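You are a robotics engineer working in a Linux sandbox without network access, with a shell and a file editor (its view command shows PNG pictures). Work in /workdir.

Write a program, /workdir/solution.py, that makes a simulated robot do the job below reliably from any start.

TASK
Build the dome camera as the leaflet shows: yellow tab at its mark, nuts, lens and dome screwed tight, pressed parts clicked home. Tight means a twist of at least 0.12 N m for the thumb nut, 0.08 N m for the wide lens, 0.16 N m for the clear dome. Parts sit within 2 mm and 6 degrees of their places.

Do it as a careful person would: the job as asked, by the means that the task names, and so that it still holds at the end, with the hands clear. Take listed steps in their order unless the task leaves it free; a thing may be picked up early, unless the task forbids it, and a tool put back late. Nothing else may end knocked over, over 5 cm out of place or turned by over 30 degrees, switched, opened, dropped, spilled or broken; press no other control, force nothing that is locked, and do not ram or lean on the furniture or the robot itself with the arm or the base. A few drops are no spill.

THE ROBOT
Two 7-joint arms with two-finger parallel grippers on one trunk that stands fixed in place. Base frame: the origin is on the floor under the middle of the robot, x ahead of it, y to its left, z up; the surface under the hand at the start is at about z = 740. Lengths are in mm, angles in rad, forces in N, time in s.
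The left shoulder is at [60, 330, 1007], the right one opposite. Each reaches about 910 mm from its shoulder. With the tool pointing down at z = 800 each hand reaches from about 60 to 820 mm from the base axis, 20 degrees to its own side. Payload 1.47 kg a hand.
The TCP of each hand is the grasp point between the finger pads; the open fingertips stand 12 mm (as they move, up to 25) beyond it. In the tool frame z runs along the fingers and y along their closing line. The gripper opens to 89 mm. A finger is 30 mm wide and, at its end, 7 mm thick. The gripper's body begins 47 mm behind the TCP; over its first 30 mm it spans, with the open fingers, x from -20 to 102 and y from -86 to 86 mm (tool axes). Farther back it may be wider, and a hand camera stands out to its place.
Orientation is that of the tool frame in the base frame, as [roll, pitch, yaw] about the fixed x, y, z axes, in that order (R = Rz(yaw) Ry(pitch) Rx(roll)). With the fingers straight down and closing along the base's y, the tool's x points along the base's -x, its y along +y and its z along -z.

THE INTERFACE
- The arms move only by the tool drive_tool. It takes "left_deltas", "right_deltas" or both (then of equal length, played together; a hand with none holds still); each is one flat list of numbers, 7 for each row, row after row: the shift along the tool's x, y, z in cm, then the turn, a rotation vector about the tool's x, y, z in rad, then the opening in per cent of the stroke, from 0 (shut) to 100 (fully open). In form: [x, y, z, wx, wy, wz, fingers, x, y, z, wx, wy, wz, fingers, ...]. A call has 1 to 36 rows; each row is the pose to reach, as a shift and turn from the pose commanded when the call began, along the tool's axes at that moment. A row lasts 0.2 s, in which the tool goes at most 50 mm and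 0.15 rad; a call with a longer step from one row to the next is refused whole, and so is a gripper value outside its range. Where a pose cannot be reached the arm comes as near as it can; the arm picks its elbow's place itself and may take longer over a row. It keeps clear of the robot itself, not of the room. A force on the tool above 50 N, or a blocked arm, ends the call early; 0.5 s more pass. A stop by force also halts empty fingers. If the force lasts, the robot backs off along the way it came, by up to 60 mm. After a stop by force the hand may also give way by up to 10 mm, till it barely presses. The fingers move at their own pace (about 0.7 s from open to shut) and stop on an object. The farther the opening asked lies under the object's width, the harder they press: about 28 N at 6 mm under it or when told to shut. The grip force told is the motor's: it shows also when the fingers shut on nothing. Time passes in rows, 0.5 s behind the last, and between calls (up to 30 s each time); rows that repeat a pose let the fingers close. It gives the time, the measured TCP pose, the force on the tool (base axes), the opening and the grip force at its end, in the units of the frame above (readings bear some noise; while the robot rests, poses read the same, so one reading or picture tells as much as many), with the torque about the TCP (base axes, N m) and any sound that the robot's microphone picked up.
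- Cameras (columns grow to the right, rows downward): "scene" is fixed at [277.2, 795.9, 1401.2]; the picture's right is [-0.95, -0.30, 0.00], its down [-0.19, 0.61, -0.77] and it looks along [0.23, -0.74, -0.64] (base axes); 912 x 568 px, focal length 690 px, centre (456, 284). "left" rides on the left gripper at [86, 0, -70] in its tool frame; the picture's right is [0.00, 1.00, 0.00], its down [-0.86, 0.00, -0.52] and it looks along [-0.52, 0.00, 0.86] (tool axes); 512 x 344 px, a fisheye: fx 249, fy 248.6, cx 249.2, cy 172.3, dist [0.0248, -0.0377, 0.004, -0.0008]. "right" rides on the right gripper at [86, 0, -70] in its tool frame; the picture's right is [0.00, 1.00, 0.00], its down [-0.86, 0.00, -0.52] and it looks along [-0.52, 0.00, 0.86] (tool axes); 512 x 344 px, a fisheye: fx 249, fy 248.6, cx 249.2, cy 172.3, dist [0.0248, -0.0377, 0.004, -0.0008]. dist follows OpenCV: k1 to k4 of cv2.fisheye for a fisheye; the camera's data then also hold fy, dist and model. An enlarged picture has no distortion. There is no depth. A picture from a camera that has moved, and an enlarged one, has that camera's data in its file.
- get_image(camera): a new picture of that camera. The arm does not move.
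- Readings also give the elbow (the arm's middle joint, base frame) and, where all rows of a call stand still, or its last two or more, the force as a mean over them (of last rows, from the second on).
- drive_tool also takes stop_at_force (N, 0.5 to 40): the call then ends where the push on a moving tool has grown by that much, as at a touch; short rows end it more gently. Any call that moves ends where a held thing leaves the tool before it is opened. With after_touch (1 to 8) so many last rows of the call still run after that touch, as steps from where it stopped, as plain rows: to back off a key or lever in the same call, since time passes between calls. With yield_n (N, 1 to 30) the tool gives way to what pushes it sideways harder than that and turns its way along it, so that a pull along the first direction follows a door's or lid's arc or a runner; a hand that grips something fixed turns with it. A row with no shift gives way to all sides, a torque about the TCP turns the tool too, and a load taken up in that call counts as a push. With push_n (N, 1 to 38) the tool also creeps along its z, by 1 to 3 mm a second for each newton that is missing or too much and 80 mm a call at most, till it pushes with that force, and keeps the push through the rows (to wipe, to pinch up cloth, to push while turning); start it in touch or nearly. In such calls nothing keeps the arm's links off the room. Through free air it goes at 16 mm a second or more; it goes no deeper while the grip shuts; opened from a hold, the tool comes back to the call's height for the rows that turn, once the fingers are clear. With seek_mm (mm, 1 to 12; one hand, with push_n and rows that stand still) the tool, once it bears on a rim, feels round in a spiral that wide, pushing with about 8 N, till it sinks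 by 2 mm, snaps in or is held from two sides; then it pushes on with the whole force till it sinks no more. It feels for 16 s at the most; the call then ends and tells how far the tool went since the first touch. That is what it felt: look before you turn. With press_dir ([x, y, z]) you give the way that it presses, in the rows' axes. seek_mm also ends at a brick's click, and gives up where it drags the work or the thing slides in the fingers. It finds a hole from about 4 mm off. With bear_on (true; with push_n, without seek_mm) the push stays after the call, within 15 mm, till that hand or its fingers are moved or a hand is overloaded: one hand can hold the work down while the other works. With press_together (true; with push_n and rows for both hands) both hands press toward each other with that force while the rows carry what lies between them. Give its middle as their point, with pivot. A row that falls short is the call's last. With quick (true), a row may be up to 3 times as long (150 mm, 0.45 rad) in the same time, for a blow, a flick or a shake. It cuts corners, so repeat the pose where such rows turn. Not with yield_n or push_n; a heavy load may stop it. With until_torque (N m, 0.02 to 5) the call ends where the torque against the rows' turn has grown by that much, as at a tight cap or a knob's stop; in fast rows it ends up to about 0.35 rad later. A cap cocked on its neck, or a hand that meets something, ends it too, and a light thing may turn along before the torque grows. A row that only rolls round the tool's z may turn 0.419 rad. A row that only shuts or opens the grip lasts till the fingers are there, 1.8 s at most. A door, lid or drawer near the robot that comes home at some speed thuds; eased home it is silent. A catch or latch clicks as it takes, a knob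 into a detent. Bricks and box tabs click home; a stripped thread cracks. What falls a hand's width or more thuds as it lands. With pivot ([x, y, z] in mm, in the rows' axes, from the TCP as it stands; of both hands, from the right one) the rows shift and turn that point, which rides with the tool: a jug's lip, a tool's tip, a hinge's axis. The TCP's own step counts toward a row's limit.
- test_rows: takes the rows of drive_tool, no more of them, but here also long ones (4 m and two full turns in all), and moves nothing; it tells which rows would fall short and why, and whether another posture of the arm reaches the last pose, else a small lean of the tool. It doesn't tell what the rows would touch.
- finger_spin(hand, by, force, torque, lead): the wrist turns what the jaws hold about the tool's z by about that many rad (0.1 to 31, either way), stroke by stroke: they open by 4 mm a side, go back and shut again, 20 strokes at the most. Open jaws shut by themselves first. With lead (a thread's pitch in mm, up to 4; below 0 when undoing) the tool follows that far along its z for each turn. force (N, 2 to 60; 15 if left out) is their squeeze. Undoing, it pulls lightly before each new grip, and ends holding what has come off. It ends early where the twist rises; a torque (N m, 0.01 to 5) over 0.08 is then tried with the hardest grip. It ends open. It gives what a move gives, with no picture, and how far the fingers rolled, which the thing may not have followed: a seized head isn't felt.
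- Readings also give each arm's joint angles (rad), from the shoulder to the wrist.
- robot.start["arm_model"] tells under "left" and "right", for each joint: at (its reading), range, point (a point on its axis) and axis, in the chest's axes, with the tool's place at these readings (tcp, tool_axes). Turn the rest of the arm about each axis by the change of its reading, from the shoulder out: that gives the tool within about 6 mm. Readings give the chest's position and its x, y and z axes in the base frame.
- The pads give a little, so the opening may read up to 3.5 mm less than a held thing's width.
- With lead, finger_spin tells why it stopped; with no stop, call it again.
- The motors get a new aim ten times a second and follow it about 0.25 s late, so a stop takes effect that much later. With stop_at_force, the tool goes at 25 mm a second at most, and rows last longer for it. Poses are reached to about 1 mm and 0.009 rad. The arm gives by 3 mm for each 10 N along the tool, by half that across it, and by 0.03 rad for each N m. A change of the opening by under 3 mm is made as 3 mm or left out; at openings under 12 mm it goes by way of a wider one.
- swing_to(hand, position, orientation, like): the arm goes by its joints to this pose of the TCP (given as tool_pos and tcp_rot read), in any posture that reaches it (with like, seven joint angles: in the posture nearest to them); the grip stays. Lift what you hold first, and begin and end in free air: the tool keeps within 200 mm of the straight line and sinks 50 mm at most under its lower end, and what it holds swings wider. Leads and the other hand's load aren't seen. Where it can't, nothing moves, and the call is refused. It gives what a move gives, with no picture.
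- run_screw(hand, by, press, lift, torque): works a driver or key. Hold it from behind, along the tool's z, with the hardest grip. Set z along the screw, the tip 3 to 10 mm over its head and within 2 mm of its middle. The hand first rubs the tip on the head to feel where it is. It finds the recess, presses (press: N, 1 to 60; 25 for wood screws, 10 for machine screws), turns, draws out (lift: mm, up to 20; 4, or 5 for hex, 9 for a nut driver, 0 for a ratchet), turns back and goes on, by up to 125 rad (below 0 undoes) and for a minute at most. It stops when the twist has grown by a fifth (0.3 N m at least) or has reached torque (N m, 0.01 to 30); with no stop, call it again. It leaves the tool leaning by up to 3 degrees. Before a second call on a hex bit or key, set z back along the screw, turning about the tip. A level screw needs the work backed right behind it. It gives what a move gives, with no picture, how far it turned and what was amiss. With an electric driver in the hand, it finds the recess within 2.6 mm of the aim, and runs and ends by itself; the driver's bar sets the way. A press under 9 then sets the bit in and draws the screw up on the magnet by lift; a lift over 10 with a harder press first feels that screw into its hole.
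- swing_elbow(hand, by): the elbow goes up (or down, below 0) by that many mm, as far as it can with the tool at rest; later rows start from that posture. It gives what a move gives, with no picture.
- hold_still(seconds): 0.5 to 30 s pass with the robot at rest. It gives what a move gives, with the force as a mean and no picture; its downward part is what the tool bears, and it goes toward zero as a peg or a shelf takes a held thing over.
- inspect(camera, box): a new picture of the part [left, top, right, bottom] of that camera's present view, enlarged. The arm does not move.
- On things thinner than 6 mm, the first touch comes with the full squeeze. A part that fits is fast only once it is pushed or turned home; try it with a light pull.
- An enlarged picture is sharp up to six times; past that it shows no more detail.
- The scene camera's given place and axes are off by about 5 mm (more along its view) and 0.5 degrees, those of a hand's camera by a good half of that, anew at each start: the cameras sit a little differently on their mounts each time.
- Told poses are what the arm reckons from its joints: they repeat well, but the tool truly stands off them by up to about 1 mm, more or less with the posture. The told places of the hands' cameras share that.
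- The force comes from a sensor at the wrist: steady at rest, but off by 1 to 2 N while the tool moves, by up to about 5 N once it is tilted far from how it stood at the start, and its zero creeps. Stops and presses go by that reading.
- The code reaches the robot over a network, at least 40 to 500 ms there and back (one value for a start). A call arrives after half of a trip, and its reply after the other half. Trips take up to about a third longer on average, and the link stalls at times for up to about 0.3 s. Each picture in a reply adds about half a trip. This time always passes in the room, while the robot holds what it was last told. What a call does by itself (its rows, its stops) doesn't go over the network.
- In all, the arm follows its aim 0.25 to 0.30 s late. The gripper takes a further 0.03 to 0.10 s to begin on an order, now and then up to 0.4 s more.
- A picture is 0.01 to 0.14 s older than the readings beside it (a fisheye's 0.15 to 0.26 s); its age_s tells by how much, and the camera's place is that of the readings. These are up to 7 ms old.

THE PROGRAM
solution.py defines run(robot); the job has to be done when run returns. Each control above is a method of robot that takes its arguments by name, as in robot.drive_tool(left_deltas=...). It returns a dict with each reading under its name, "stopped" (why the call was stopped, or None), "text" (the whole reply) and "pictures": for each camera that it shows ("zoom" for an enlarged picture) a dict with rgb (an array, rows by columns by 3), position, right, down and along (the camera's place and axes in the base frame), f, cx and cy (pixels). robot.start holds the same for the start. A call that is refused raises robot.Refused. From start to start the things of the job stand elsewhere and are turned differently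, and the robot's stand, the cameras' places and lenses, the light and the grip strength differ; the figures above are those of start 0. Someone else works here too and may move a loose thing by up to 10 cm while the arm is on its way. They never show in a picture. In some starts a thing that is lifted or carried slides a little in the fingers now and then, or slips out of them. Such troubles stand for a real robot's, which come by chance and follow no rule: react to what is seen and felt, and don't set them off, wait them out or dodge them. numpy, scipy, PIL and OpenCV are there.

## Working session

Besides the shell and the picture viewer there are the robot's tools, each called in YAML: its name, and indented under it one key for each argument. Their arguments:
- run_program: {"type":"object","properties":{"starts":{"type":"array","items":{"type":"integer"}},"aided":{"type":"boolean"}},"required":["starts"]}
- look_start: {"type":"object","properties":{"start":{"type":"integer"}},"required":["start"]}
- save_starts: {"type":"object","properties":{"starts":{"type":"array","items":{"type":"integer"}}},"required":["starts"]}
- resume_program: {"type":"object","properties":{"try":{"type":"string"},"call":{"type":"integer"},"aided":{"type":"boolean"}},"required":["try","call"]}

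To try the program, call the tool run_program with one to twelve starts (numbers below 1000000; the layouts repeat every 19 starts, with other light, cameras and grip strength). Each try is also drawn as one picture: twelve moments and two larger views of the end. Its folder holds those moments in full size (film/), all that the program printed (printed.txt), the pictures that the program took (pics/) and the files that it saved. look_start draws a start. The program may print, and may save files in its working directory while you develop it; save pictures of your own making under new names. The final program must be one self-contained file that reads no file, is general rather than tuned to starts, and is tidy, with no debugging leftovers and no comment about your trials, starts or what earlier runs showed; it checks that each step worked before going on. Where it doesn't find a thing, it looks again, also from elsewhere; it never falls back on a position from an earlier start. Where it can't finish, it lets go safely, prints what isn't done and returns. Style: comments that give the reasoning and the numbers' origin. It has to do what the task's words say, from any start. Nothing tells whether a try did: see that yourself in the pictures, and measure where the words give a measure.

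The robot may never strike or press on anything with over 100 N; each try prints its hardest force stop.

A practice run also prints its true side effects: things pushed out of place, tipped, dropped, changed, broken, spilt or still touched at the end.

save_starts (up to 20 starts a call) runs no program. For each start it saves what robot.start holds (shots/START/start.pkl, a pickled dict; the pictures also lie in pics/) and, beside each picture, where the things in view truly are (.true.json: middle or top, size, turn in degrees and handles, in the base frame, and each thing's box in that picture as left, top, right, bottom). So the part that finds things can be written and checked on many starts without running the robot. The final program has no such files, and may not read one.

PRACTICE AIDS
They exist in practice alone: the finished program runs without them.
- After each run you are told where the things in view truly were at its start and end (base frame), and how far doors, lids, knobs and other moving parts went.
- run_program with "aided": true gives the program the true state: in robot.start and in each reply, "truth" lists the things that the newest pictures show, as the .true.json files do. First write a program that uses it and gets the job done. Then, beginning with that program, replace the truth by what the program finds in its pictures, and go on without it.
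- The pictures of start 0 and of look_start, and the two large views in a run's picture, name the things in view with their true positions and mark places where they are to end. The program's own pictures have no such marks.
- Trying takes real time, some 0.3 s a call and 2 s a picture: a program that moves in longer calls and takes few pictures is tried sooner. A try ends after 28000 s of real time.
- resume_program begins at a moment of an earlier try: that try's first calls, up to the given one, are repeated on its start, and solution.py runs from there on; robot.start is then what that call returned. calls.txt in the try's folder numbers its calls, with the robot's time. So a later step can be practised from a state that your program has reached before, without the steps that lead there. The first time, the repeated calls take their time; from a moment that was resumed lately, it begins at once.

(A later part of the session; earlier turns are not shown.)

```bash
cd /workdir && cat src/a_head.py src/b_geom.py src/d_hand.py
```

```text
"""Builds the dome camera in the twelve steps of its leaflet."""
import contextlib
import copy
import math
import re
from collections import namedtuple

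import cv2
import numpy as np
from scipy.optimize import least_squares
from scipy.spatial.transform import Rotation

# ----------------------------------------------------------------------------------------------
# Frames and pictures
# ----------------------------------------------------------------------------------------------
UP = np.array([0.0, 0.0, 1.0])


def unit(v):
    return v / np.maximum(np.linalg.norm(v, axis=-1, keepdims=True), 1e-12)


def wrap(angle):
    return (angle + math.pi) % math.tau - math.pi


def heading(v):
    return math.atan2(v[1], v[0])


def level(angle):
    return np.array([math.cos(angle), math.sin(angle), 0.0])


def apart(a, b):
    """Distance seen from above."""
    return math.hypot(a[0] - b[0], a[1] - b[1])


def turn(rotvec):
    return cv2.Rodrigues(np.asarray(rotvec, float))[0]


def turn_of(matrix):
    return Rotation.from_matrix(matrix).as_rotvec()


class Pose:
    """A place and a set of axes; `a * b` is b given in a's frame."""

    def __init__(self, at=(0, 0, 0), axes=None):
        self.at = np.array(at, float)
        self.axes = np.eye(3) if axes is None else axes

    @classmethod
    def upright(cls, at, yaw=0.0):
        return cls(at, turn(yaw * UP))

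    def __mul__(self, other):
        return Pose(self.outer(other.at), self.axes @ other.axes)

    def inverse(self):
        return Pose(-self.at @ self.axes, self.axes.T)

    def outer(self, points):
        return np.asarray(points, float) @ self.axes.T + self.at

    def inner(self, points):
        return (np.asarray(points, float) - self.at) @ self.axes

    def shifted(self, by):
        return Pose(self.at + by, self.axes)

    def at_height(self, z):
        return Pose((*self.at[:2], z), self.axes)

    def swung(self, point, angle):
        """This pose turned about the upright line through a point."""
        spin = turn(angle * UP)
        return Pose(point + spin @ (self.at - point), spin @ self.axes)

    @property
    def yaw(self):
        return heading(self.axes[:, 0])

    @property
    def lean(self):
        return math.acos(min(1.0, abs(self.axes[2, 2])))


class View:
    """An enlarged (undistorted) picture with the pose of its camera."""

    def __init__(self, picture, camera, blinds=()):
        self.rgb = picture["rgb"]
        self.f = picture["f"]
        self.centre = np.array([picture["cx"], picture["cy"]])
        self.camera = camera
        self.blinds = list(blinds)
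        self._smooth = {}

    @property
    def eye(self):
        return self.camera.at

    def project(self, points):
        q = self.camera.inner(points)
        return self.centre + self.f * q[..., :2] / np.maximum(q[..., 2:], 1.0)

    def on_level(self, pixels, z):
        q = (np.asarray(pixels, float) - self.centre) / self.f
        ray = np.concatenate([q, np.ones_like(q[..., :1])], -1) @ self.camera.axes.T
        return self.eye + ray * (z - self.eye[2]) / ray[..., 2:]

    def px_per_mm(self, point):
        return self.f / self.camera.inner(point)[2]

    def holds(self, pixels, margin=3):
        limit = np.array(self.rgb.shape[1::-1]) - 1 - margin
        return ((pixels >= margin) & (pixels <= limit)).all(-1)

    def colours(self, pixels, blur=1.0):
        """The smoothed picture at an array of pixel places (rows x columns x 2)."""
        if blur not in self._smooth:
            self._smooth[blur] = cv2.GaussianBlur(self.rgb.astype(np.float32), (0, 0), blur)
        return cv2.remap(self._smooth[blur], pixels.astype(np.float32), None, cv2.INTER_LINEAR,
                         borderMode=cv2.BORDER_REPLICATE)

    def behind(self, blinds):
        """The same picture, with more things known to stand in the way."""
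        view = copy.copy(self)
        view.blinds, view._smooth = [*self.blinds, *blinds], {}
        return view

    def sees(self, points, blinds=()):
        clear = self.holds(self.project(points))
        for blind in [*self.blinds, *blinds]:
            clear &= ~blind.hides(self.eye, points)
        return clear


def _span(start, step, low, high):
    """The stretch of t over which start + t * step lies between low and high."""
    step = np.where(np.abs(step) < 1e-9, 1e-9, step)
    a, b = (low - start) / step, (high - start) / step
    return np.minimum(a, b), np.maximum(a, b)


def _outside(excess):
    return np.linalg.norm(np.maximum(excess, 0), axis=-1) + np.minimum(excess.max(-1), 0)


class Box(namedtuple("Box", "pose low high")):
    def hides(self, eye, points):
        start = self.pose.inner(eye)
        enter, leave = _span(start, self.pose.inner(points) - start, np.array(self.low), np.array(self.high))
        return np.maximum(enter.max(-1), 0) < np.minimum(leave.min(-1), 0.995)

    def distance(self, points):
        """How far points are from the box; below zero inside it."""
        q = self.pose.inner(points)
        return _outside(np.maximum(self.low - q, q - self.high))


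class Drum(namedtuple("Drum", "pose radius low high")):
    def hides(self, eye, points):
        start = self.pose.inner(eye)
        step = self.pose.inner(points) - start
        enter, leave = _span(start[2], step[..., 2], self.low, self.high)
        a = np.maximum((step[..., :2] ** 2).sum(-1), 1e-9)
        b = step[..., :2] @ start[:2]
        root = np.sqrt(np.maximum(b * b - a * (start[:2] @ start[:2] - self.radius ** 2), 0))
        enter, leave = np.maximum(enter, (-b - root) / a), np.minimum(leave, (-b + root) / a)
        return np.maximum(enter, 0) < np.minimum(leave, 0.995)

    def distance(self, points):
        q = self.pose.inner(points)
        return _outside(np.stack([np.hypot(q[..., 0], q[..., 1]) - self.radius,
                                  np.maximum(self.low - q[..., 2], q[..., 2] - self.high)], -1))


# ----------------------------------------------------------------------------------------------
# Fitting the outline of a known shape to a picture
# ----------------------------------------------------------------------------------------------
# Each kind of edge gives points on it, its direction there and the side that counts as outside,
# all in the shape's own frame. `sign` is +1 where that side is the brighter one, -1 where it is
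# the darker one and 0 where this depends on what lies behind.
class Rim(namedtuple("Rim", "radius z arc sign at", defaults=((-180, 180), 0, (0, 0)))):
    """A level circle; its arc counts in degrees from the side that faces the camera."""

    def points(self, eye):
        first, last = np.radians(self.arc)
        count = int(np.clip(8 * (last - first) * self.radius ** 0.3, 8, 70))
        angle = heading(eye[:2] - self.at) + first + (last - first) * (np.arange(count) + 0.5) / count
        out = np.stack([np.cos(angle), np.sin(angle), 0 * angle], 1)
        return out * self.radius + (*self.at, self.z), np.cross(UP, out), out


class Flanks(namedtuple("Flanks", "radius low high sign at", defaults=(0, (0, 0)))):
    """The two straight edges that an upright cylinder shows."""

    def points(self, eye):
        to_eye = eye[:2] - self.at
        half = math.acos(min(1.0, self.radius / np.linalg.norm(to_eye)))
        count = 10 if half > 1.0 else 0
        out = np.repeat([level(heading(to_eye) + half), level(heading(to_eye) - half)], count, 0)
        z = np.tile(np.linspace(self.low, self.high, count), 2)
        return out * self.radius + (*self.at, 0) + np.outer(z, UP), np.tile(UP, (2 * count, 1)), out


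class Line(namedtuple("Line", "start end out sign", defaults=(0,))):
    def points(self, eye):
        along = np.subtract(self.end, self.start)
        count = 12
        return (np.linspace(self.start, self.end, count), np.tile(unit(along), (count, 1)),
                np.tile(np.array(self.out, float), (count, 1)))


def polygon(corners, z, sign=0, trim=0.15):
    """The sides of a level polygon, without their rounded ends."""
    corners = np.array([(x, y, z) for x, y in corners], float)
    lines = []
    for a, b in zip(corners, np.roll(corners, -1, 0)):
        out = unit(np.cross(b - a, UP))
        out *= np.sign(out @ (a - corners.mean(0)))
        lines.append(Line(a + trim * (b - a), b - trim * (b - a), out, sign))
    return lines


Shape = namedtuple("Shape", "edges bulk", defaults=((),))  # bulk: (x, y, radius, low, high) drums
Marks = namedtuple("Marks", "points pixels normals signs groups")
Fit = namedtuple("Fit", "pose support count")


def bulk_of(shape, pose, margin=0.0):
    return [Drum(pose * Pose((x, y, 0)), radius + margin, low - margin, high + margin)
            for x, y, radius, low, high in shape.bulk]


def outline(view, shape, pose):
    """The points of a shape's edges that this picture can show."""
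    eye = pose.inner(view.eye)
    pieces = [edge.points(eye) for edge in shape.edges]
    points, along, out = (np.concatenate(p) for p in zip(*pieces))
    groups = np.repeat(np.arange(len(pieces)), [len(p[0]) for p in pieces])
    keep = view.sees(pose.outer(points), bulk_of(shape, pose, -0.4))
    points, along, out, groups = points[keep], along[keep], out[keep], groups[keep]
    pixels = view.project(pose.outer(points))
    normals = unit(view.project(pose.outer(points + 0.1 * along)) - pixels)[:, ::-1] * (1, -1)
    normals *= np.sign(((view.project(pose.outer(points + 0.1 * out)) - pixels) * normals).sum(1))[:, None]
    return Marks(points, pixels, normals, np.array([e.sign for e in shape.edges])[groups], groups)


def contrast(step, signs):
    """How strong a colour step is, given which way its brightness has to go."""
    size = np.linalg.norm(step, axis=-1)
    return np.where(signs * step.sum(-1) < 0, 0.0, size)


def edge_score(view, marks, shifts, blur):
    """How well the outline lies on edges for each of some shifts in the picture (0 to 1)."""
    if not len(marks.points):
        return np.zeros(len(shifts))
    places = marks.pixels[:, None] + shifts[None]
    across = blur * marks.normals[:, None]
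    step = view.colours(places + across, blur) - view.colours(places - across, blur)
    aside = across[..., ::-1] * (1, -1)
    slant = np.linalg.norm(view.colours(places + aside, blur) - view.colours(places - aside, blur), axis=-1)
    size = np.maximum(contrast(step, marks.signs[:, None]) - slant, 0)
    return (size / (size + 10)).mean(0)


def slide_onto(view, shape, pose, reach):
    """Shifts a shape, at its height and by up to `reach` mm, to where its outline fits best."""
    for _ in range(2):
        marks = outline(view, shape, pose)
        if len(marks.points) < 12:
            return pose
        middle = pose.outer(marks.points.mean(0))
        span = reach * view.px_per_mm(middle)
        pace = max(1.0, round(span / 10) / 2)
        grid = np.arange(-math.ceil(span / pace), math.ceil(span / pace) + 1) * pace
        shifts = np.stack(np.meshgrid(grid, grid), -1).reshape(-1, 2)
        shifts = shifts[np.linalg.norm(shifts, axis=1) <= span + pace]
        best = shifts[np.argmax(edge_score(view, marks, shifts, max(1.0, 0.6 * pace)))]
        pose = pose.shifted(view.on_level(view.project(middle) + best, middle[2]) - middle)
        reach = max(0.8, 0.25 * reach)
    return pose


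def best_of(view, shape, poses):
    """Of poses about half a millimetre apart, that at which a shape's outline fits best."""
    blur = max(1.0, round(0.6 * view.px_per_mm(poses[0].at)) / 2)
    return max(poses, key=lambda p: edge_score(view, outline(view, shape, p), np.zeros((1, 2)), blur)[0])


def turn_onto(view, shape, pose, reach):
    """Turns an upright shape, by up to `reach` rad, to where its outline fits best."""
    return best_of(view, shape, [pose.swung(pose.at, angle) for angle in np.arange(-reach, reach + 0.01, 0.02)])


def trace(view, marks, window):
    """For each point, how far off (px, along its normal) the edge lies, and how strong it is."""
    offsets = np.arange(-math.ceil(2 * window) - 2, math.ceil(2 * window) + 3) / 2
    colours = view.colours(marks.pixels[:, None] + offsets[None, :, None] * marks.normals[:, None])
    size = contrast(colours[:, 2:] - colours[:, :-2], marks.signs[:, None])
    a, b, c = size[:, :-2], size[:, 1:-1], size[:, 2:]
    offsets = offsets[2:-2]
    # Of several edges in the window, a near one wins over a somewhat stronger far one.
    merit = np.where((b >= a) & (b >= c), b, 0) * np.exp(-0.7 * (offsets / window) ** 2)
    row, best = np.arange(len(b)), merit.argmax(1)
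    a, b, c = a[row, best], b[row, best], c[row, best]
    fine = 0.25 * (a - c) / np.minimum(a - 2 * b + c, -1e-6)
    return offsets[best] + np.clip(fine, -0.25, 0.25), np.where(merit[row, best] > 0, b, 0)


def settle(sights, pose, slack, windows=(1.0, 0.6, 0.4, 0.4), prior=None):
    """Least-squares fit of one pose to the edges near the outlines of some (view, shape) pairs.

    `slack` says how far the pose may plausibly lie from `prior` (by default the pose given): mm
    along and rad about the frame's axes. The support is the share of the outline found on an edge.
    """
    prior = prior or pose
    slack = np.array(slack, float)

    def moved(x):
        return Pose(prior.at + x[:3] * slack[:3], turn(x[3:] * slack[3:]) @ prior.axes)

    def misses(x):
        pose = moved(x)
        return np.concatenate([((view.project(pose.outer(marks.points)) - found) * marks.normals).sum(1) / scale
                               for view, marks, found, scale in traced])

    x = np.r_[pose.at - prior.at, turn_of(pose.axes @ prior.axes.T)] / slack
    for window in windows:
        traced, size, pixel = [], [], []
        for view, shape in sights:
            marks = outline(view, shape, moved(x))
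            if len(marks.points):
                scale = view.px_per_mm(moved(x).outer(marks.points.mean(0)))
                offset, strength = trace(view, marks, max(window * scale, 1.5))
                traced.append((view, marks, marks.pixels + offset[:, None] * marks.normals, scale))
                size += list(strength)
                pixel += [1 / scale] * len(strength)
        if len(size) < 12:
            return Fit(moved(x), 0.0, 0)
        size, pixel = np.array(size), np.array(pixel)
        # Neighbouring points share their errors, so each counts as good to 0.25 mm only.
        weight = np.where(size > 1.5, size / (size + 4), 0) / 0.25
        spread = np.maximum(0.25 * window, 0.5 * pixel)
        for _ in range(4):
            miss = misses(x)
            slope = np.stack([misses(x + 1e-3 * e) - miss for e in np.eye(6)], 1) / 1e-3
            trust = weight ** 2 / (1 + (miss / spread) ** 2)
            x = x - np.linalg.solve(slope.T @ (slope * trust[:, None]) + np.eye(6), slope.T @ (trust * miss) + x)
    on_edge = (size > 1.5) & (np.abs(misses(x)) < np.maximum(0.2, pixel))
    return Fit(moved(x), float(on_edge.mean()), len(on_edge))
# ----------------------------------------------------------------------------------------------
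# A hand with its camera
# ----------------------------------------------------------------------------------------------
STROKE = 88.7
DOWN = np.diag([-1.0, 1.0, -1.0])
MOUNT = Pose((86, 0, -70), turn((-0.4256, -0.4256, 1.528)))


class Trouble(Exception):
    """A step did not go as it has to."""


def tip_depth(gap):
    """How far the fingertips stand beyond the TCP: they swing on links 55 mm long."""
    return math.sqrt(55 ** 2 - (gap / 2 - 9) ** 2) - 29.6


def finger_edges(gap, all_of_them=True):
    """The fingers' outline in the tool frame, as the hand's own camera sees it against the table."""
    edges, tip = [], tip_depth(gap)
    for side in (-1, 1):
        def edge(a, b, out):
            ends = [(x, side * (gap / 2 + y), tip + z) for x, y, z in (a, b)]
            edges.append(Line(*ends, (0, side * out[0], out[1]), 1))

        edge((-9.5, 0, 0.06), (10.5, 0, 0.06), (-1, 0))
        edge((-14.82, 0, -6), (-14.82, 0, -31), (-1, 0))
        edge((15.55, 6.99, -4), (15.55, 6.99, -12), (1, 0))
        if all_of_them:
            edge((15.59, 3, -1.06), (15.59, 6, -1.06), (0, 1))
        if all_of_them and gap < 70:
            edge((7.45, 10.5, -9.99), (7.45, 13, -9.99), (0, 1))
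            edge((7.45, 13.98, -16), (7.45, 13.98, -25), (1, 0))
    return Shape(edges)


def finger_boxes(tool, gap, margin=0.0):
    """The room that the fingers take: a plate with the pad and, from 10 mm up, a rib behind it."""
    boxes, tip = [], tip_depth(gap)
    for side in (-1, 1):
        for half, thick, end in ((15.5, 7, tip), (8, 14, tip - 10)):
            low, high = sorted((side * (gap / 2 - margin), side * (gap / 2 + thick + margin)))
            boxes.append(Box(tool, (-half - margin, low, -47), (half + margin, high, end + margin)))
    return boxes


def hand_points(gap):
    """Points on the fingers, and on the gripper's body, its camera and the wrist (tool frame)."""
    tip, half = tip_depth(gap), max(60, 42 + gap / 2)
    fingers = [(x, side * (gap / 2 + y), tip - z) for side in (-1, 1)
               for xs, ys, zs in ((np.linspace(-15.5, 15.5, 7), (0, 7), (0, 7, 16, 30)), ((-8, 0, 8), (14,), (10, 20, 32)))
               for x in xs for y in ys for z in zs]
    body = [*[(x, y, z) for x in (-22, 22) for y in np.linspace(-half, half, 7) for z in (-47, -77)],
            *[(-58, y, z) for y in (-18, 18) for z in (-85, -122)],
            *[(x, y, z) for x in (45, 75, 105) for y in (-25, 25) for z in (-47, -100)],
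            *np.concatenate([circle(0, 0, z, 48, 8) for z in (-120, -200, -280)])]
    return np.array(fingers), np.array(body)


def tool_axes(yaw, tilt=0.0):
    """Fingers down. At yaw 0 the camera is on the robot's side; a tilt swings the tips away from it."""
    return turn(yaw * UP) @ turn((0, -tilt, 0)) @ DOWN


def yaw_of(tool):
    return wrap(heading(tool.axes[:, 1]) - math.pi / 2)


class Link:
    """Passes calls on to the robot, keeps the newest readings and counts the clicks that it hears."""

    def __init__(self, robot):
        self.robot, self.reading, self.clicks = robot, robot.start, 0

    def call(self, name, **arguments):
        try:
            reply = getattr(self.robot, name)(**arguments)
        except self.robot.Refused as refusal:
            raise Trouble(f"a move was refused: {refusal}") from refusal
        self.clicks += bool(re.search(r"^heard:.*(snap|click)", reply["text"], re.MULTILINE))
        if "left_tool_pos" in reply:
            self.reading = reply
        return reply


class Hand:
    def __init__(self, link, side):
        self.link, self.side = link, side
        self.outward = 1 if side == "left" else -1
        self.shoulder = np.array([60.0, 330.0 * self.outward, 1007.0])
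        self.optics = {key: link.reading["pictures"][side][key] for key in ("f", "fy", "cx", "cy", "dist")}
        self.mount = MOUNT
        self.opening = STROKE
        self.load = None

    def read(self, name):
        return np.array(self.link.reading[f"{self.side}_{name}"], float)

    @property
    def pose(self):
        return Pose(self.read("tool_pos"), Rotation.from_euler("xyz", self.read("tcp_rot")).as_matrix())

    @property
    def gap(self):
        return float(self.read("finger_gap"))

    def holds(self, width):
        """The pads give, so the opening reads up to 3.5 mm less than a held thing's width."""
        return max(1.2, width - 4.5) < self.gap < width + 2

    def twist(self, point):
        """The torque (N m) on the tool about the upright line through a point."""
        return self.read("torque")[2] + np.cross((self.pose.at - point) / 1000, self.read("ft_force"))[2]

    def azimuth(self, point):
        return heading(np.asarray(point) - self.shoulder)

    @property
    def wrist(self):
        """The last joint's angle; it ends at +-3.05 rad, where the camera passes under the forearm."""
        return float(self.read("joint angles")[6])

    def wrist_at(self, tool):
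        """About how the last joint stands at a pose, if the elbow is at its highest."""
        return wrap(self.outward * (yaw_of(tool) - self.azimuth(tool.at)) + math.pi)

    @property
    def slouch(self):
        """How far the last joint is turned to make up for an elbow that has wandered to one side."""
        return wrap(self.wrist - self.wrist_at(self.pose))

    def raise_elbow(self):
        if abs(self.slouch) > 0.3 and self.pose.lean < 0.1:
            with contextlib.suppress(Trouble):
                self.link.call("swing_elbow", hand=self.side, by=250)

    def effort(self, tool):
        """How ill a pose suits this arm: 0 at ease, about 100 at the end of its reach or of its wrist's turn."""
        out, along = level(self.azimuth(tool.at)), tool.axes[:, 2]
        # By the arm's model the wrist's middle lies 287 mm behind the TCP and 76 mm aside, and it gets
        # at most 649 mm from the shoulder.
        wrist = tool.at - 287 * along - 76 * unit(out - (out @ along) * along)
        askew = along[:2] - max(0.0, along @ out) * out[:2]
        excess = ((np.linalg.norm(wrist - self.shoulder) - 600) / 5, (abs(self.wrist_at(tool)) - 2.5) / 0.07,
                  np.linalg.norm(askew) / 0.15, (-self.outward * tool.at[1] - 120) / 10)
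        return float((np.maximum(excess, 0) ** 2).sum())

    def hanging(self, x, y, z):
        """A pose with the fingers down and the camera on the robot's side, as far as the wrist allows."""
        return Pose((x, y, z), tool_axes(self.outward * max(0.0, self.outward * self.azimuth((x, y, z)) + 0.15)))

    def drive(self, poses, **options):
        """Plays rows through these poses; tells why the call ended early, if it did."""
        back, rows = self.pose.inverse(), []
        for pose in poses:
            step = back * pose
            rows += [*(step.at / 10), *turn_of(step.axes), 100 * min(1.0, self.opening / STROKE)]
        return self.link.call("drive_tool", **{f"{self.side}_deltas": [float(v) for v in rows]}, **options)["stopped"]

    def line(self, target, pace=45.0, start=None):
        """Poses along the straight way to a target, within a row's limits."""
        start = start or self.pose
        twist = turn_of(target.axes @ start.axes.T)
        count = max(1, math.ceil(max(np.linalg.norm(target.at - start.at) / pace, np.linalg.norm(twist) / 0.14)))
        return [Pose(start.at + (target.at - start.at) * s, turn(twist * s) @ start.axes)
                for s in np.arange(1, count + 1) / count]

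    def go(self, target, pace=45.0, **options):
        return self.drive([*self.line(target, pace), target], **options)

    def is_at(self, target, within=2.5):
        miss = self.pose.inverse() * target
        return np.linalg.norm(miss.at) < within and np.linalg.norm(turn_of(miss.axes)) < 0.03

    def settle_at(self, target, within=0.3):
        """Comes closer to a pose than one move does. The joints stick, so each try starts 2 mm above it."""
        for _ in range(3):
            if apart(self.pose.at, target.at) > within:
                self.drive([target.shifted(2 * UP), target, target])

    def lower(self, target, pace, enough=1.5):
        """Goes down to a pose unless it meets something; tells how far above the pose it stays."""
        # The force reads up to 2 N off in motion, so a stop that comes early is tried once more.
        for force in (4, 6):
            way = np.linalg.norm(target.at - self.pose.at)
            self.go(target, max(pace, way / 34), stop_at_force=force)
            if self.pose.at[2] - target.at[2] < enough:
                break
        return self.pose.at[2] - target.at[2]

    def push(self, force):
        """The shift that presses straight down with a force: the arm gives 0.5 mm for each N, partly outward."""
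        return -0.5 * force * (UP + 0.3 * level(self.azimuth(self.pose.at)))

    def press(self, touch, most):
        """From over a pose of first touch, presses down harder step by step until something clicks."""
        clicks, zero, moved = self.link.clicks, self.read("ft_force"), np.zeros(3)
        if self.lower(touch.shifted(-4 * UP), 1.2, 7) > 7:
            raise Trouble("the fingers meet something before they can press")
        for _ in range(18):
            force = self.read("ft_force") - zero
            if self.link.clicks > clicks or force[2] > most - 1:
                break
            # Giving way to the side keeps the light work from sliding off under the push.
            step = self.push(0.9 * min(7.0, most + 0.5 - force[2])) + 0.2 * force * (1, 1, 0)
            moved += step
            if self.drive([self.pose.shifted(share * step) for share in (0.5, 1, 1)]):
                return
        self.drive([self.pose.shifted(-share * moved) for share in (0.5, 1, 1)])

    def travel(self, target, height, pace=45.0):
        """Up to a height, across (turning the way that the wrist allows) and down; tells if it got there."""
        for _ in range(8):
            start = self.pose
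            way = apart(start.at, target.at)
            # The elbow finds a new place on a long way, so the wrist first keeps well off its ends.
            room = 3.0 - min(0.8, way / 300)
            wanted = self.wrist_at(target) + self.slouch
            # A row's turn counts from the call's start, so a call stays under half a turn.
            swing = wrap(self.azimuth(target.at) - self.azimuth(start.at))
            whole = swing + self.outward * (wanted - self.wrist)
            spin = np.clip(swing + self.outward * (np.clip(wanted, -room, room) - self.wrist), -2.9, 2.9)
            last = abs(spin - whole) < 1e-6
            if not last and way < 3 and abs(spin) < 0.02:
                return False
            lean = turn_of(start.axes.T @ turn(-whole * UP) @ target.axes)
            first, second = (np.array([*p.at[:2], max(height, p.at[2])]) for p in (start, target))
            count = math.ceil(max(np.linalg.norm(second - first) / pace, (abs(spin) + np.linalg.norm(lean)) / 0.14, 1))
            across = [Pose(first + s * (second - first), turn(s * spin * UP) @ start.axes @ turn(s * lean))
                      for s in np.arange(count + 1) / count]
            poses = [*self.line(across[0], 0.6 * pace), *across[1:], across[-1]]
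            if last:
                poses += [*self.line(target, 0.6 * pace, across[-1]), target]
            stopped = self.drive(poses[:36])
            if stopped:
                raise Trouble(f"the {self.side} hand was stopped on its way: {stopped}")
            if self.is_at(target):
                return True
            if last and np.linalg.norm(self.pose.at - start.at) < 1 and abs(wrap(yaw_of(self.pose) - yaw_of(start))) < 0.02:
                return False
        return False

    def set_gap(self, opening):
        self.opening = opening
        self.drive([self.pose])

    def pixel(self, points):
        """Where points lie in the camera's whole (fisheye) picture."""
        q = (self.pose * self.mount).inner(points)
        off = np.arctan2(np.linalg.norm(q[..., :2], axis=-1, keepdims=True), q[..., 2:])
        off = off * np.polyval([*self.optics["dist"][::-1], 1], off ** 2)
        return unit(q[..., :2]) * off * (self.optics["f"], self.optics["fy"]) + (self.optics["cx"], self.optics["cy"])

    def picture(self, box):
        return self.link.call("inspect", camera=self.side, box=[int(v) for v in box])["pictures"]["zoom"]

    def view(self, box):
        picture = self.picture(box)
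        # The picture tells the hand's axes to one more digit than the readings do.
        axes = np.column_stack([picture[key] for key in ("right", "down", "along")]) @ MOUNT.axes.T
        tool = Pose(self.pose.at, Rotation.from_matrix(axes).as_matrix())
        view = View(picture, tool * self.mount, finger_boxes(tool, self.gap, 1.0))
        view.tool = tool
        return view

    def look(self, point, radius):
        """An enlarged picture of what lies within `radius` of a point."""
        middle = self.pixel(point)
        half = np.clip(self.optics["f"] * math.atan2(radius, np.linalg.norm((self.pose * self.mount).at - point)), 42, 171)
        middle = np.clip(middle, half, np.array([512, 344]) - half)
        return self.view([*(middle - half), *(middle + half)])

    def calibrate(self):
        """Finds how the camera truly sits (some mm off its told place) from the hand's own fingers."""
        views = []
        for gap, half in ((STROKE, 135), (60, 100), (30, 65)):
            self.opening = gap
            self.drive([self.pose] * 5)
            box = (249 - half, min(230 - half, 344 - 2 * half), 249 + half, min(230 + half, 344))
            views.append((View(self.picture(box), MOUNT), self.gap))
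        mount, support = mount_from_fingers(views)
        if support > 0.55:
            self.mount = mount


def mount_from_fingers(views):
    slack = (4, 4, 4, 0.004, 0.004, 0.004)
    fit = settle([(view, finger_edges(gap, False)) for view, gap in views], Pose(), slack, (5, 4, 2.5, 1.5))
    fit = settle([(view, finger_edges(gap)) for view, gap in views], fit.pose, slack, (1.2, 0.8, 0.5), Pose())
    return fit.pose.inverse() * MOUNT, fit.support
```

```bash
cd /workdir && cat src/c_shapes.py src/f_bench.py
```

```text
# ----------------------------------------------------------------------------------------------
# The kit. Sizes in mm, measured in enlarged pictures of the parts; z counts from a part's foot.
# ----------------------------------------------------------------------------------------------
class Paint(namedtuple("Paint", "tint spread")):
    """A colour as the logarithms of red over green, of blue over green and of the brightness."""

    def likeness(self, tints):
        return 1 / (1 + (((tints - np.float32(self.tint)) / np.float32(self.spread)) ** 2).sum(-1) ** 2)


# Read from pictures of the bench. The table's and the trays' paints take in their shadows too.
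RED = Paint((0.59, -0.06, 4.92), (0.22, 0.2, 1.2))
BLUE = Paint((-0.28, 0.2, 4.68), (0.14, 0.13, 0.9))
WHITE = Paint((-0.02, 0.02, 5.35), (0.16, 0.16, 0.55))
CREAM = Paint((0.02, -0.08, 5.35), (0.16, 0.12, 0.35))
GREY = Paint((0.0, 0.04, 4.7), (0.22, 0.14, 0.45))
SLATE = Paint((-0.01, 0.03, 4.3), (0.2, 0.14, 0.35))
BLACK = Paint((0.05, 0.03, 3.85), (0.4, 0.18, 0.6))
CLEAR = Paint((0.08, 0.02, 4.95), (0.25, 0.13, 0.4))
GOLD = Paint((0.21, -0.8, 4.9), (0.2, 0.42, 0.7))
ORANGE = Paint((0.57, -0.5, 4.85), (0.25, 0.25, 0.6))
GREEN = Paint((-0.26, -0.16, 4.5), (0.24, 0.2, 0.8))
ROYAL = Paint((-0.32, 0.48, 4.8), (0.25, 0.2, 0.6))
GROUND = (RED, BLUE)


def rectangle(x, y, half_x, half_y):
    return [(x - half_x, y - half_y), (x + half_x, y - half_y), (x + half_x, y + half_y), (x - half_x, y + half_y)]


def circle(x, y, z, radius, count=16):
    return np.array([(x, y, z) + radius * level(a) for a in np.arange(count) * math.tau / count])


def patch(x, y, z, half_x, half_y):
    return np.array([(x + half_x * u, y + half_y * v, z) for u in (-1, -0.5, 0, 0.5, 1) for v in (-1, 0, 1)])


class Kind:
    """A kind of part in one of its postures, with what tells it from the others.

    body: (radius, top) or (radius, top, x, y) drums that take in the whole part.
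    zones: (inner radius, outer radius, z, paints) of rings on its upper side.
    marks: (points, paint) of patches that show which way it is turned.
    part: the same part in the posture in which it is built in, if this is another one.
    """

    def __init__(self, name, shape, body, zones, marks=(), count=1, part=None):
        self.name, self.shape, self.zones, self.marks, self.count = name, shape, zones, marks, count
        self.body = [(*drum, 0, 0)[:4] for drum in body]
        self.radius = max(radius + math.hypot(x, y) for radius, _, x, y in self.body)
        self.height = max(drum[1] for drum in self.body)
        self.part = part or self

    def drums(self, pose, margin=0.0):
        return [Drum(pose * Pose((x, y, 0)), radius + margin, -margin, top + margin) for radius, top, x, y in self.body]


NEAR, FAR = (-80, 80), (110, 250)
STUDS = [(0.0, 37.5), (-29.55, -23.1), (29.55, -23.1)]
STUD_TOP = 24.5
WHITE_SOCKET, ORANGE_SOCKET, SLOT = (-31.2, 16.9), (31.2, 16.9), (0, -35.3)

BASE = Kind(
    "base",
    Shape([Rim(55.46, 3.3, NEAR, -1), Rim(51.8, 9.85, (130, 230), -1), Rim(50.22, 9.7, (125, 235), 1),
           *polygon([(0, -46.3), (-6.1, -35.8), (6.1, -35.8)], 3.5),
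           *[Rim(1.57, STUD_TOP, at=s) for s in STUDS], *[Flanks(2.4, 16, 23, at=s) for s in STUDS]]),
    [(56, 4), (52, 10), *[(2.4, STUD_TOP, *s) for s in STUDS]],
    [(0, 30, 3.5, [WHITE]), (30, 55, 3.5, [WHITE, GREY])], [(circle(0, -39.3, 3.5, 2), ORANGE)])
SLEEVE = Kind(
    "spacer sleeve", Shape([Rim(6.41, 10.35), Rim(2.84, 9.7, FAR, 1), Rim(6.58, -0.1, (-60, 60))]),
    [(6.5, 10.5)], [(3.8, 5.4, 10.4, [CREAM]), (0, 1.6, 9, [GREY, SLATE, BLACK, *GROUND])], count=3)
BOARD = Kind(
    "board",
    Shape([Rim(47.37, 1.72), *[Rim(3.07, 1.93, at=s) for s in STUDS], Rim(15.85, 29.57, FAR), Rim(13.17, 25.8, FAR, -1),
           Rim(8.35, 6.97, FAR, -1, WHITE_SOCKET), Rim(9.17, 6.95, FAR, 0, ORANGE_SOCKET)], [(0, 0, 16.5, 1.6, 25)]),
    [(47.5, 2), (16, 29.6), (8.4, 7, *WHITE_SOCKET), (9.2, 7, *ORANGE_SOCKET), *[(6, 7, x, SLOT[1]) for x in (-8, 0, 8)]],
    [(24, 45, 1.7, [GREEN]), (0, 11, 26, [WHITE])],
    [(circle(*ORANGE_SOCKET, 7, 8.4), ORANGE), (circle(*WHITE_SOCKET, 7, 7.4), WHITE)])
NUT = Kind(
    "thumb nut", Shape([Rim(2.9, 11.2, sign=1), Rim(7.5, 10.85, FAR), Rim(7.8, 3.0, (-60, 60))]),
    [(7.6, 12)], [(4, 6.8, 11.5, [GOLD])], count=3)
# The card is built in on its edge, with its label to -y. It comes lying flat, with that edge to +y.
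CARD = Kind(
    "radio card",
    Shape([*polygon(rectangle(0, 0.1, 10.85, 2.9), 13.8),
           *[Line((-6, -3.3, z), (6, -3.3, z), (0, 0, out), -1) for z, out in ((6.1, -1), (11.9, 1))],
           *[Line((-8, 3 * s, 0.3), (8, 3 * s, 0.3), (0, s, 0)) for s in (-1, 1)]],
          [(x, 0, 3.2, 0, 13.6) for x in (-7.5, -3.75, 0, 3.75, 7.5)]),
    [(4.5, 14, x, 0) for x in (-7.5, 0, 7.5)], [(0, 2.5, 13.8, [ROYAL])],
    [(patch(0, 0, 13.8, 9, 1.2), ROYAL), (patch(0, 0, 0, 6, 1.5)[:, [0, 2, 1]] + (0, -3.3, 9), WHITE)])
FLAT_CARD = Kind(
    "radio card",
    Shape([*polygon(rectangle(0, -2.04, 7.87, 2.91), 6.6, -1), *polygon(rectangle(0, -0.1, 10.85, 6.78), 6.1),
           *polygon(rectangle(0, 0, 10.85, 6.97), 0.3)], [(-4, 0, 6.6, 0, 6), (4, 0, 6.6, 0, 6)]),
    [(8.5, 6.6, x, 0) for x in (-4.4, 4.4)], [(0, 8, 6.5, [WHITE, ROYAL])],
    [(patch(0, -2, 6.6, 6, 1.5), WHITE), (patch(0, 4, 6.3, 8, 1.2), ROYAL)], part=CARD)
CAPSULE = Kind(
    "drying capsule",
    Shape([Rim(6.82, 12.6, FAR), Rim(6.83, 12.45, NEAR, -1), Rim(7.2, 0.25, (-60, 60)), Flanks(6.9, 3, 11)]),
    [(7, 13)], [(0, 6, 12.6, [ORANGE])])
MICROPHONE = Kind(
    "microphone", Shape([Rim(4.53, 13.43, sign=1), Rim(5.39, 13.26, FAR), Rim(5.94, 0.26, (-60, 60))]),
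    [(5.9, 13.5)], [(0, 2.2, 13.4, [SLATE]), (2.2, 3.4, 13.4, [SLATE]), (4.6, 5.6, 13.4, [WHITE, GREY])])
MODULE = Kind(
    "night module",
    Shape([Rim(12.55, 0, (-50, 50)), Rim(12.47, 7.96, NEAR, 1), Rim(5.36, 19.93, at=(0, 5)),
           *[Line((7 * s, -3, 18.8), (7 * s, 3, 18.8), (s, 0, 0)) for s in (-1, 1)],
           *polygon([(-11.0, -0.4), (-13.3, -0.4), (-11.4, -6.9), (-9.6, -5.8)], 7.5, -1)],
          [(0, -3, 7, 9, 18.5), (0, 3, 7, 9, 18.5)]),
    [(12.5, 8), (7, 19, 0, -3), (7, 20, 0, 3.5)], [(0, 10, 9, [BLACK, SLATE])],
    [(np.array([11.9 * level(a) + 7.5 * UP for a in np.radians([187, 191, 196, 201, 205])]), GOLD)])
IR_RING = Kind(
    "infrared ring",
    Shape([Rim(22.36, 1.38, (-110, 110)), Rim(16.53, 0.95, NEAR, 1), Rim(16.94, 7.92, NEAR), Rim(11.4, 14.77, NEAR),
           Rim(12.72, 13.73, FAR)], [(0, 0, 13, 0, 13)]),
    [(22.4, 3), (17, 8), (13, 15)], [(12, 15.5, 9, [BLACK, SLATE]), (18, 21.8, 1.5, [GREY, WHITE])])
LENS = Kind(
    "wide lens",
    Shape([Rim(14.8, 11.1, FAR, 1), Rim(14.98, -0.2, (-60, 60), 1), Rim(11.39, 12.45), Flanks(14.92, 1, 10, 1)]),
    [(15, 13)], [(0, 11, 11, [BLACK]), (11, 14, 11, [BLACK])])
SEAL = Kind(
    "light seal", Shape([Rim(18.31, 9.34), Rim(15.46, 9.17), Rim(18.4, -0.25, NEAR, 1)]),
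    [(18.4, 10)], [(15.8, 18, 9.4, [GREY, SLATE]), (0, 10, 5, GROUND)])
HOUSING = Kind(
    "housing", Shape([Rim(55.54, 0, (-35, 35)), Rim(55.52, 25.48, (-120, 120)), Rim(25.13, 39.97, (-60, 60), 1)]),
    [(55.5, 26), (42, 30), (27.2, 41)], [(31, 53, 28, [WHITE]), (0, 15, 41, [BLACK, *GROUND])])
LINER = Kind(
    "dome liner", Shape([Rim(19.49, 22.36), Rim(26.22, 0.5, (-50, 50), 1), Rim(20.96, 23.0, (140, 220), 1)]),
    [(26.5, 14), (23, 24)], [(21, 24.5, 18, [BLACK, SLATE]), (0, 8, 12, [BLACK, *GROUND])])
DOME = Kind(
    "clear dome", Shape([Rim(29.59, 0, NEAR), Rim(27.38, 9.08), Rim(29.34, 9.0, FAR)]),
    [(29.6, 9), (27.5, 32), (20, 46)], [(27.6, 29.2, 8, [CLEAR]), (10, 22, 9, GROUND)])
PARTS = [SLEEVE, BOARD, NUT, CARD, CAPSULE, MICROPHONE, MODULE, IR_RING, LENS, SEAL, HOUSING, LINER, DOME]
POSTURES = [*PARTS, FLAT_CARD]

# The work as it looks with the board on (15 mm up) and with the housing on (4 mm up).
DECK = Kind(
    "base with its board",
    Shape([Rim(55.46, 3.3, (-60, 60), -1), Rim(47.37, 16.72), Rim(15.85, 44.57, FAR),
           Rim(8.35, 21.97, FAR, -1, WHITE_SOCKET), Rim(9.17, 21.95, FAR, 0, ORANGE_SOCKET),
           *polygon(rectangle(*SLOT, 13, 5.7), 22), *polygon([(0, -46.7), (-4, -42), (4, -42)], 16.7, -1)],
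          [(0, 0, 16.5, 16.6, 40)]),
    [(56, 4), (52, 10), (47.5, 17), (16, 44.6)], [(26, 45, 16.7, [GREEN]), (50, 55, 6, [WHITE, GREY])],
    [(circle(*ORANGE_SOCKET, 22, 8.4), ORANGE), (circle(*WHITE_SOCKET, 22, 7.4), WHITE)])
SHELL = Kind(
    "base with its housing",
    Shape([Rim(55.54, 4, (-35, 35)), Rim(55.52, 29.48, (-120, 120)), Rim(25.13, 43.97, (-60, 60), 1)]),
    [(55.5, 30), (42, 34), (27.2, 45)], [(31, 53, 32, [WHITE])])


# ----------------------------------------------------------------------------------------------
# How each part is held, where it goes and how it is fastened
# ----------------------------------------------------------------------------------------------
TURNS = np.arange(24) * math.tau / 24
SPARE = 8.0  # the jaws open this much wider than a part
Grip = namedtuple("Grip", "width held toll")  # held: the part's pose in the tool frame


def grip_at(width, point, yaw=0.0, tilt=0.0, offset=0.0):
    """The grip that puts a point of the part between the fingertips, `offset` mm from their middle."""
    axes = tool_axes(yaw, tilt)
    held = Pose(point - axes @ (offset, 0, tip_depth(width)), axes).inverse()
    return Grip(width, held, (offset / 8) ** 2 + 10 * abs(tilt))


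def grips_of(width, tips, yaws=(0.0,)):
    """Grips with the fingertips so high over a part's foot: off their middle near a wall, leaning to reach far."""
    return [grip_at(width, max(tips, 1.5 + 7.5 * tilt) * UP, yaw, tilt, offset) for yaw in yaws
            for tilt, offset in ((0, 0), (0, -8), (0, 8), (0, -12), (0, 12), (0.2, 8), (0.35, 8))]


ENDS = (-math.pi / 2, math.pi / 2)
GRIPS = {
    SLEEVE: grips_of(13, 4.5), BOARD: grips_of(32, 14, TURNS), NUT: grips_of(15, 2.5),
    FLAT_CARD: grips_of(21.7, 1.5, ENDS), CARD: grips_of(21.7, 7.5, ENDS), CAPSULE: grips_of(14, 7),
    MICROPHONE: grips_of(11.8, 7), MODULE: grips_of(14, 11, ENDS), IR_RING: grips_of(25.6, 9.5),
    LENS: grips_of(30, 4.5), HOUSING: grips_of(54.3, 34.5), LINER: grips_of(53, 5), DOME: grips_of(59, 2),
    # The seal squashes, so one corner of the fingers takes it by the upper half of its wall.
    SEAL: [grip_at(2.4, np.array([0, y, 5.3]), 0, -math.pi / 4, -15.5) for y in (-17, 17)],
    # The base is wider than the jaws open: they take two of its studs, or later the board's column.
    BASE: [grip_at(apart(a, b) + 4.8, np.array([*np.add(a, b) / 2, 16.5]), heading(np.subtract(a, b)) + math.pi / 2)
           for a in STUDS for b in STUDS if a != b],
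    DECK: [grip_at(32, 36 * UP, yaw) for yaw in TURNS],
}
# Taken at a slant of 55 degrees, the flat card can be tipped by 78 degrees, from where it falls on its edge.
TIPPING_GRIP = grip_at(21.7, np.array([0, -2.55, 1.3]), -math.pi / 2, math.radians(-55), -15.5)
TIPPED = Pose((0, 6.95, 0), turn((math.radians(-78), 0, 0))) * Pose((0, -6.95, 0))
STOOD = Pose.upright((0, 10.2, 0), math.pi)

# A push fit: the fingertips, so far apart, press on the part so high over its foot.
Push = namedtuple("Push", "gap z")
# A thread. The fingers turn it with their tips at height z and `offset` mm off its axis, till the twist
# reaches `snug`. It is then tightened to `tight`, a third or more over the task's figure, while the other hand's
# fingertips bear on the work: at a radius and a height, with a lean and a force.
Thread = namedtuple("Thread", "width pitch z offset snug tight hold")
NUT_THREAD = Thread(15, 0.8, 23.6, 9, 0.06, 0.16, (29.5, 25.5, 0.52, 12))
LENS_THREAD = Thread(30, 0.5, 59, 0, 0.05, 0.125, (23.5, 45.3, 0.79, 18))
DOME_THREAD = Thread(59, 2.0, 44, 0, 0.075, 0.23, (41, 37, 0.79, 18))
# Heights are those of the part's foot over the base's: it ends at `seat`, stands at `entry` if it misses its
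# way in, and sinks to `rest` under a light push.
Step = namedtuple("Step", "kind seat entry rest fastening", defaults=(None,))
STEPS = [
    *[Step(SLEEVE, (*stud, 4.6), STUD_TOP, 7) for stud in STUDS],
    Step(BOARD, (0, 0, 15), STUD_TOP, 15),
    *[Step(NUT, (*stud, 16.7), STUD_TOP, 22, NUT_THREAD) for stud in STUDS],
    Step(CARD, (*SLOT, 16.7), 22, 17.3, Push(0, 14)),
    Step(CAPSULE, (*ORANGE_SOCKET, 17), 22, 17.5, Push(0, 12.8)),
    Step(MICROPHONE, (*WHITE_SOCKET, 17), 22, 17.5, Push(0, 13.5)),
    Step(MODULE, (0, 0, 41), 44.6, 41.7, Push(0, 20.2)),
    Step(IR_RING, (0, 0, 45), 62, 46, Push(28, 8)),
    Step(LENS, (0, 0, 53.5), 61, 56, LENS_THREAD),
    Step(SEAL, (0, 0, 53), 66, 60.5, Push(32, 9.5)),
    Step(HOUSING, (0, 0, 4), 10, 5, Push(58, 32)),
    Step(LINER, (0, 0, 41), 45, 42, Push(34, 23)),
    Step(DOME, (0, 0, 37), 46, 43, DOME_THREAD),
]


# ----------------------------------------------------------------------------------------------
# What stands where, and which grip has room
# ----------------------------------------------------------------------------------------------
Plan = namedtuple("Plan", "cost hand grip thing start goal")


class Bench:
    def __init__(self):
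        self.trays, self.leaflet, self.table = [], [], None
        self.loose, self.fitted, self.work = [], [], None
        self.failures = []

    @property
    def stage(self):
        kinds = [step.kind for step in self.fitted]
        return SHELL if HOUSING in kinds else DECK if BOARD in kinds else BASE

    def floor(self, point):
        in_tray = any(tray.distance(np.array([*point[:2], TRAY_FLOOR])) < -5 for tray in self.trays)
        return TRAY_FLOOR if in_tray else TABLE

    def learn(self, views):
        """Takes all places from a set of pictures; gives the kinds that are wanted but not found."""
        ground = Ground(views)
        self.trays, self.leaflet, self.table = ground.trays(), ground.leaflet(), ground.table()
        counts = {kind: kind.count - sum(step.kind is kind for step in self.fitted) for kind in [*PARTS, self.stage]}
        kinds = [kind for kind in [*POSTURES, self.stage] if counts[kind.part]]
        things = choose([thing for view in views for thing in Palette(view).things(kinds, self.floor)], counts)
        self.loose = [thing for thing in things if thing.kind is not self.stage]
        self.work = next((thing.pose for thing in things if thing.kind is self.stage), None)
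        return [kind for kind in counts if sum(thing.kind.part is kind for thing in things) < counts[kind]]

    def forget(self, thing):
        self.loose = [other for other in self.loose if other is not thing]

    @contextlib.contextmanager
    def leaving_out(self, thing):
        loose = self.loose
        self.forget(thing)
        yield
        self.loose = loose

    def work_shape(self):
        """The work's outline, with the small parts on it as things that hide some of it."""
        bulk = [(x + step.seat[0], y + step.seat[1], radius - 0.1, step.seat[2], step.seat[2] + top)
                for step in self.fitted if step.kind not in (BOARD, HOUSING) for radius, top, x, y in step.kind.body]
        return Shape(self.stage.shape.edges, [*self.stage.shape.bulk, *bulk])

    def solids(self, without=None):
        """All that stands on the table, but for the leaflet and one thing."""
        solids = [wall for tray in self.trays for wall in tray_walls(tray)]
        solids += [drum for thing in self.loose if thing is not without for drum in thing.kind.drums(thing.pose)]
        if self.work and not (without and without.kind is self.stage):
            solids += BASE.drums(self.work)
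            solids += [drum for step in self.fitted for drum in step.kind.drums(self.work * Pose(step.seat))]
        return solids

    def top_along(self, start, end, radius):
        """The height of the tallest thing within a radius of a straight way."""
        way = np.linspace(start, end, 40)
        tops = [max(map(self.floor, way))]
        for solid in self.solids():
            way[:, 2] = top = solid.pose.at[2] + np.ravel(solid.high)[-1]
            if solid.distance(way).min() < radius:
                tops.append(top)
        return max(tops)

    def off_leaflet(self, tool):
        """The pose, drawn back from the leaflet as far as the hand needs to turn round (its body is 135 mm long)."""
        for slab in self.leaflet:
            lack = 145 - slab.distance(tool.at + 47 * UP)
            if lack > 0:
                tool = tool.shifted(-lack / math.cos(LEAFLET_LEAN) * level(slab.pose.yaw))
        return tool

    def crowding(self, tools, gap, solids):
        """For each pose, how much the fingers lack of 6 mm of room, and the hand's body of 16 mm."""
        fingers, body = hand_points(gap)
        points = np.array([tool.outer(np.r_[fingers, body]) for tool in tools])
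        wanted = np.r_[np.full(len(fingers), 6.0), np.full(len(body), 16.0)]
        near = [solid for solid in solids if solid.distance(tools[0].at) < 220]
        return sum((np.maximum(wanted - solid.distance(points), 0).max(1) ** 2 for solid in [*near, *self.leaflet]),
                   np.zeros(len(tools)))

    def costs(self, hand, grip, poses, solids):
        """What speaks against holding a part at each of some poses, those that have failed before included."""
        tools = [pose * grip.held.inverse() for pose in poses]
        failed = [sum(side == hand.side and apart(tool.at, old.at) < 20 and abs(wrap(yaw_of(tool) - yaw_of(old))) < 0.5
                      for side, old in self.failures) for tool in tools]
        return self.crowding(tools, grip.width + SPARE, solids) + [hand.effort(t) for t in tools] + 25 * np.array(failed)

    def plan(self, thing, goals, hands, grips):
        """The best hand and grip to take a thing to one of some poses. A round thing counts as turned any way."""
        starts = [thing.pose] if thing.kind.marks else [Pose.upright(thing.pose.at, yaw) for yaw in TURNS]
        solids, plans = self.solids(thing), []
        for hand in hands:
            for grip in grips:
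                first, second = (self.costs(hand, grip, poses, solids) for poses in (starts, goals))
                wrists = [[hand.wrist_at(pose * grip.held.inverse()) for pose in poses] for poses in (starts, goals)]
                # Of ways that are equally good, that with the least turning is the quickest.
                cost = first[:, None] + second + 0.3 * np.abs(np.subtract.outer(*wrists)) + grip.toll
                i, j = np.unravel_index(cost.argmin(), cost.shape)
                plans.append(Plan(cost[i, j], hand, grip, thing, starts[i], goals[j]))
        return min(plans, key=lambda plan: plan.cost)

    def unease(self, spots, thing, hands):
        """What speaks against places for a thing: too little room, the leaflet, or a long reach for either hand."""
        points = spots * (1, 1, 0) + (TRAY_FLOOR + 1) * UP
        room = np.min([solid.distance(points) for solid in self.solids(thing)]
                      + [[cv2.pointPolygonTest(self.table, (x, y), True) for x, y, _ in spots]], 0) - thing.kind.radius
        lacks = [(30 - room) / 3, *[(np.linalg.norm((spots - hand.shoulder)[:, :2], axis=1) - 630) / 5 for hand in hands],
                 *[(120 - slab.distance(points)) / 5 for slab in self.leaflet]]
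        return (np.maximum(lacks, 0) ** 2).sum(0)

    def free_spots(self, thing, hands, within=math.inf):
        """Places for a thing that both hands reach, the best and then the nearest first."""
        spots = plane((350, 640), (-400, 401), TABLE, 10.0).reshape(-1, 3)
        ways = np.linalg.norm(spots - thing.pose.at, axis=1)
        order = np.argsort(self.unease(spots, thing, hands) + 0.01 * ways)
        return [np.array([*spot[:2], self.floor(spot)]) for spot in spots[order[ways[order] < within][:300]]]
```

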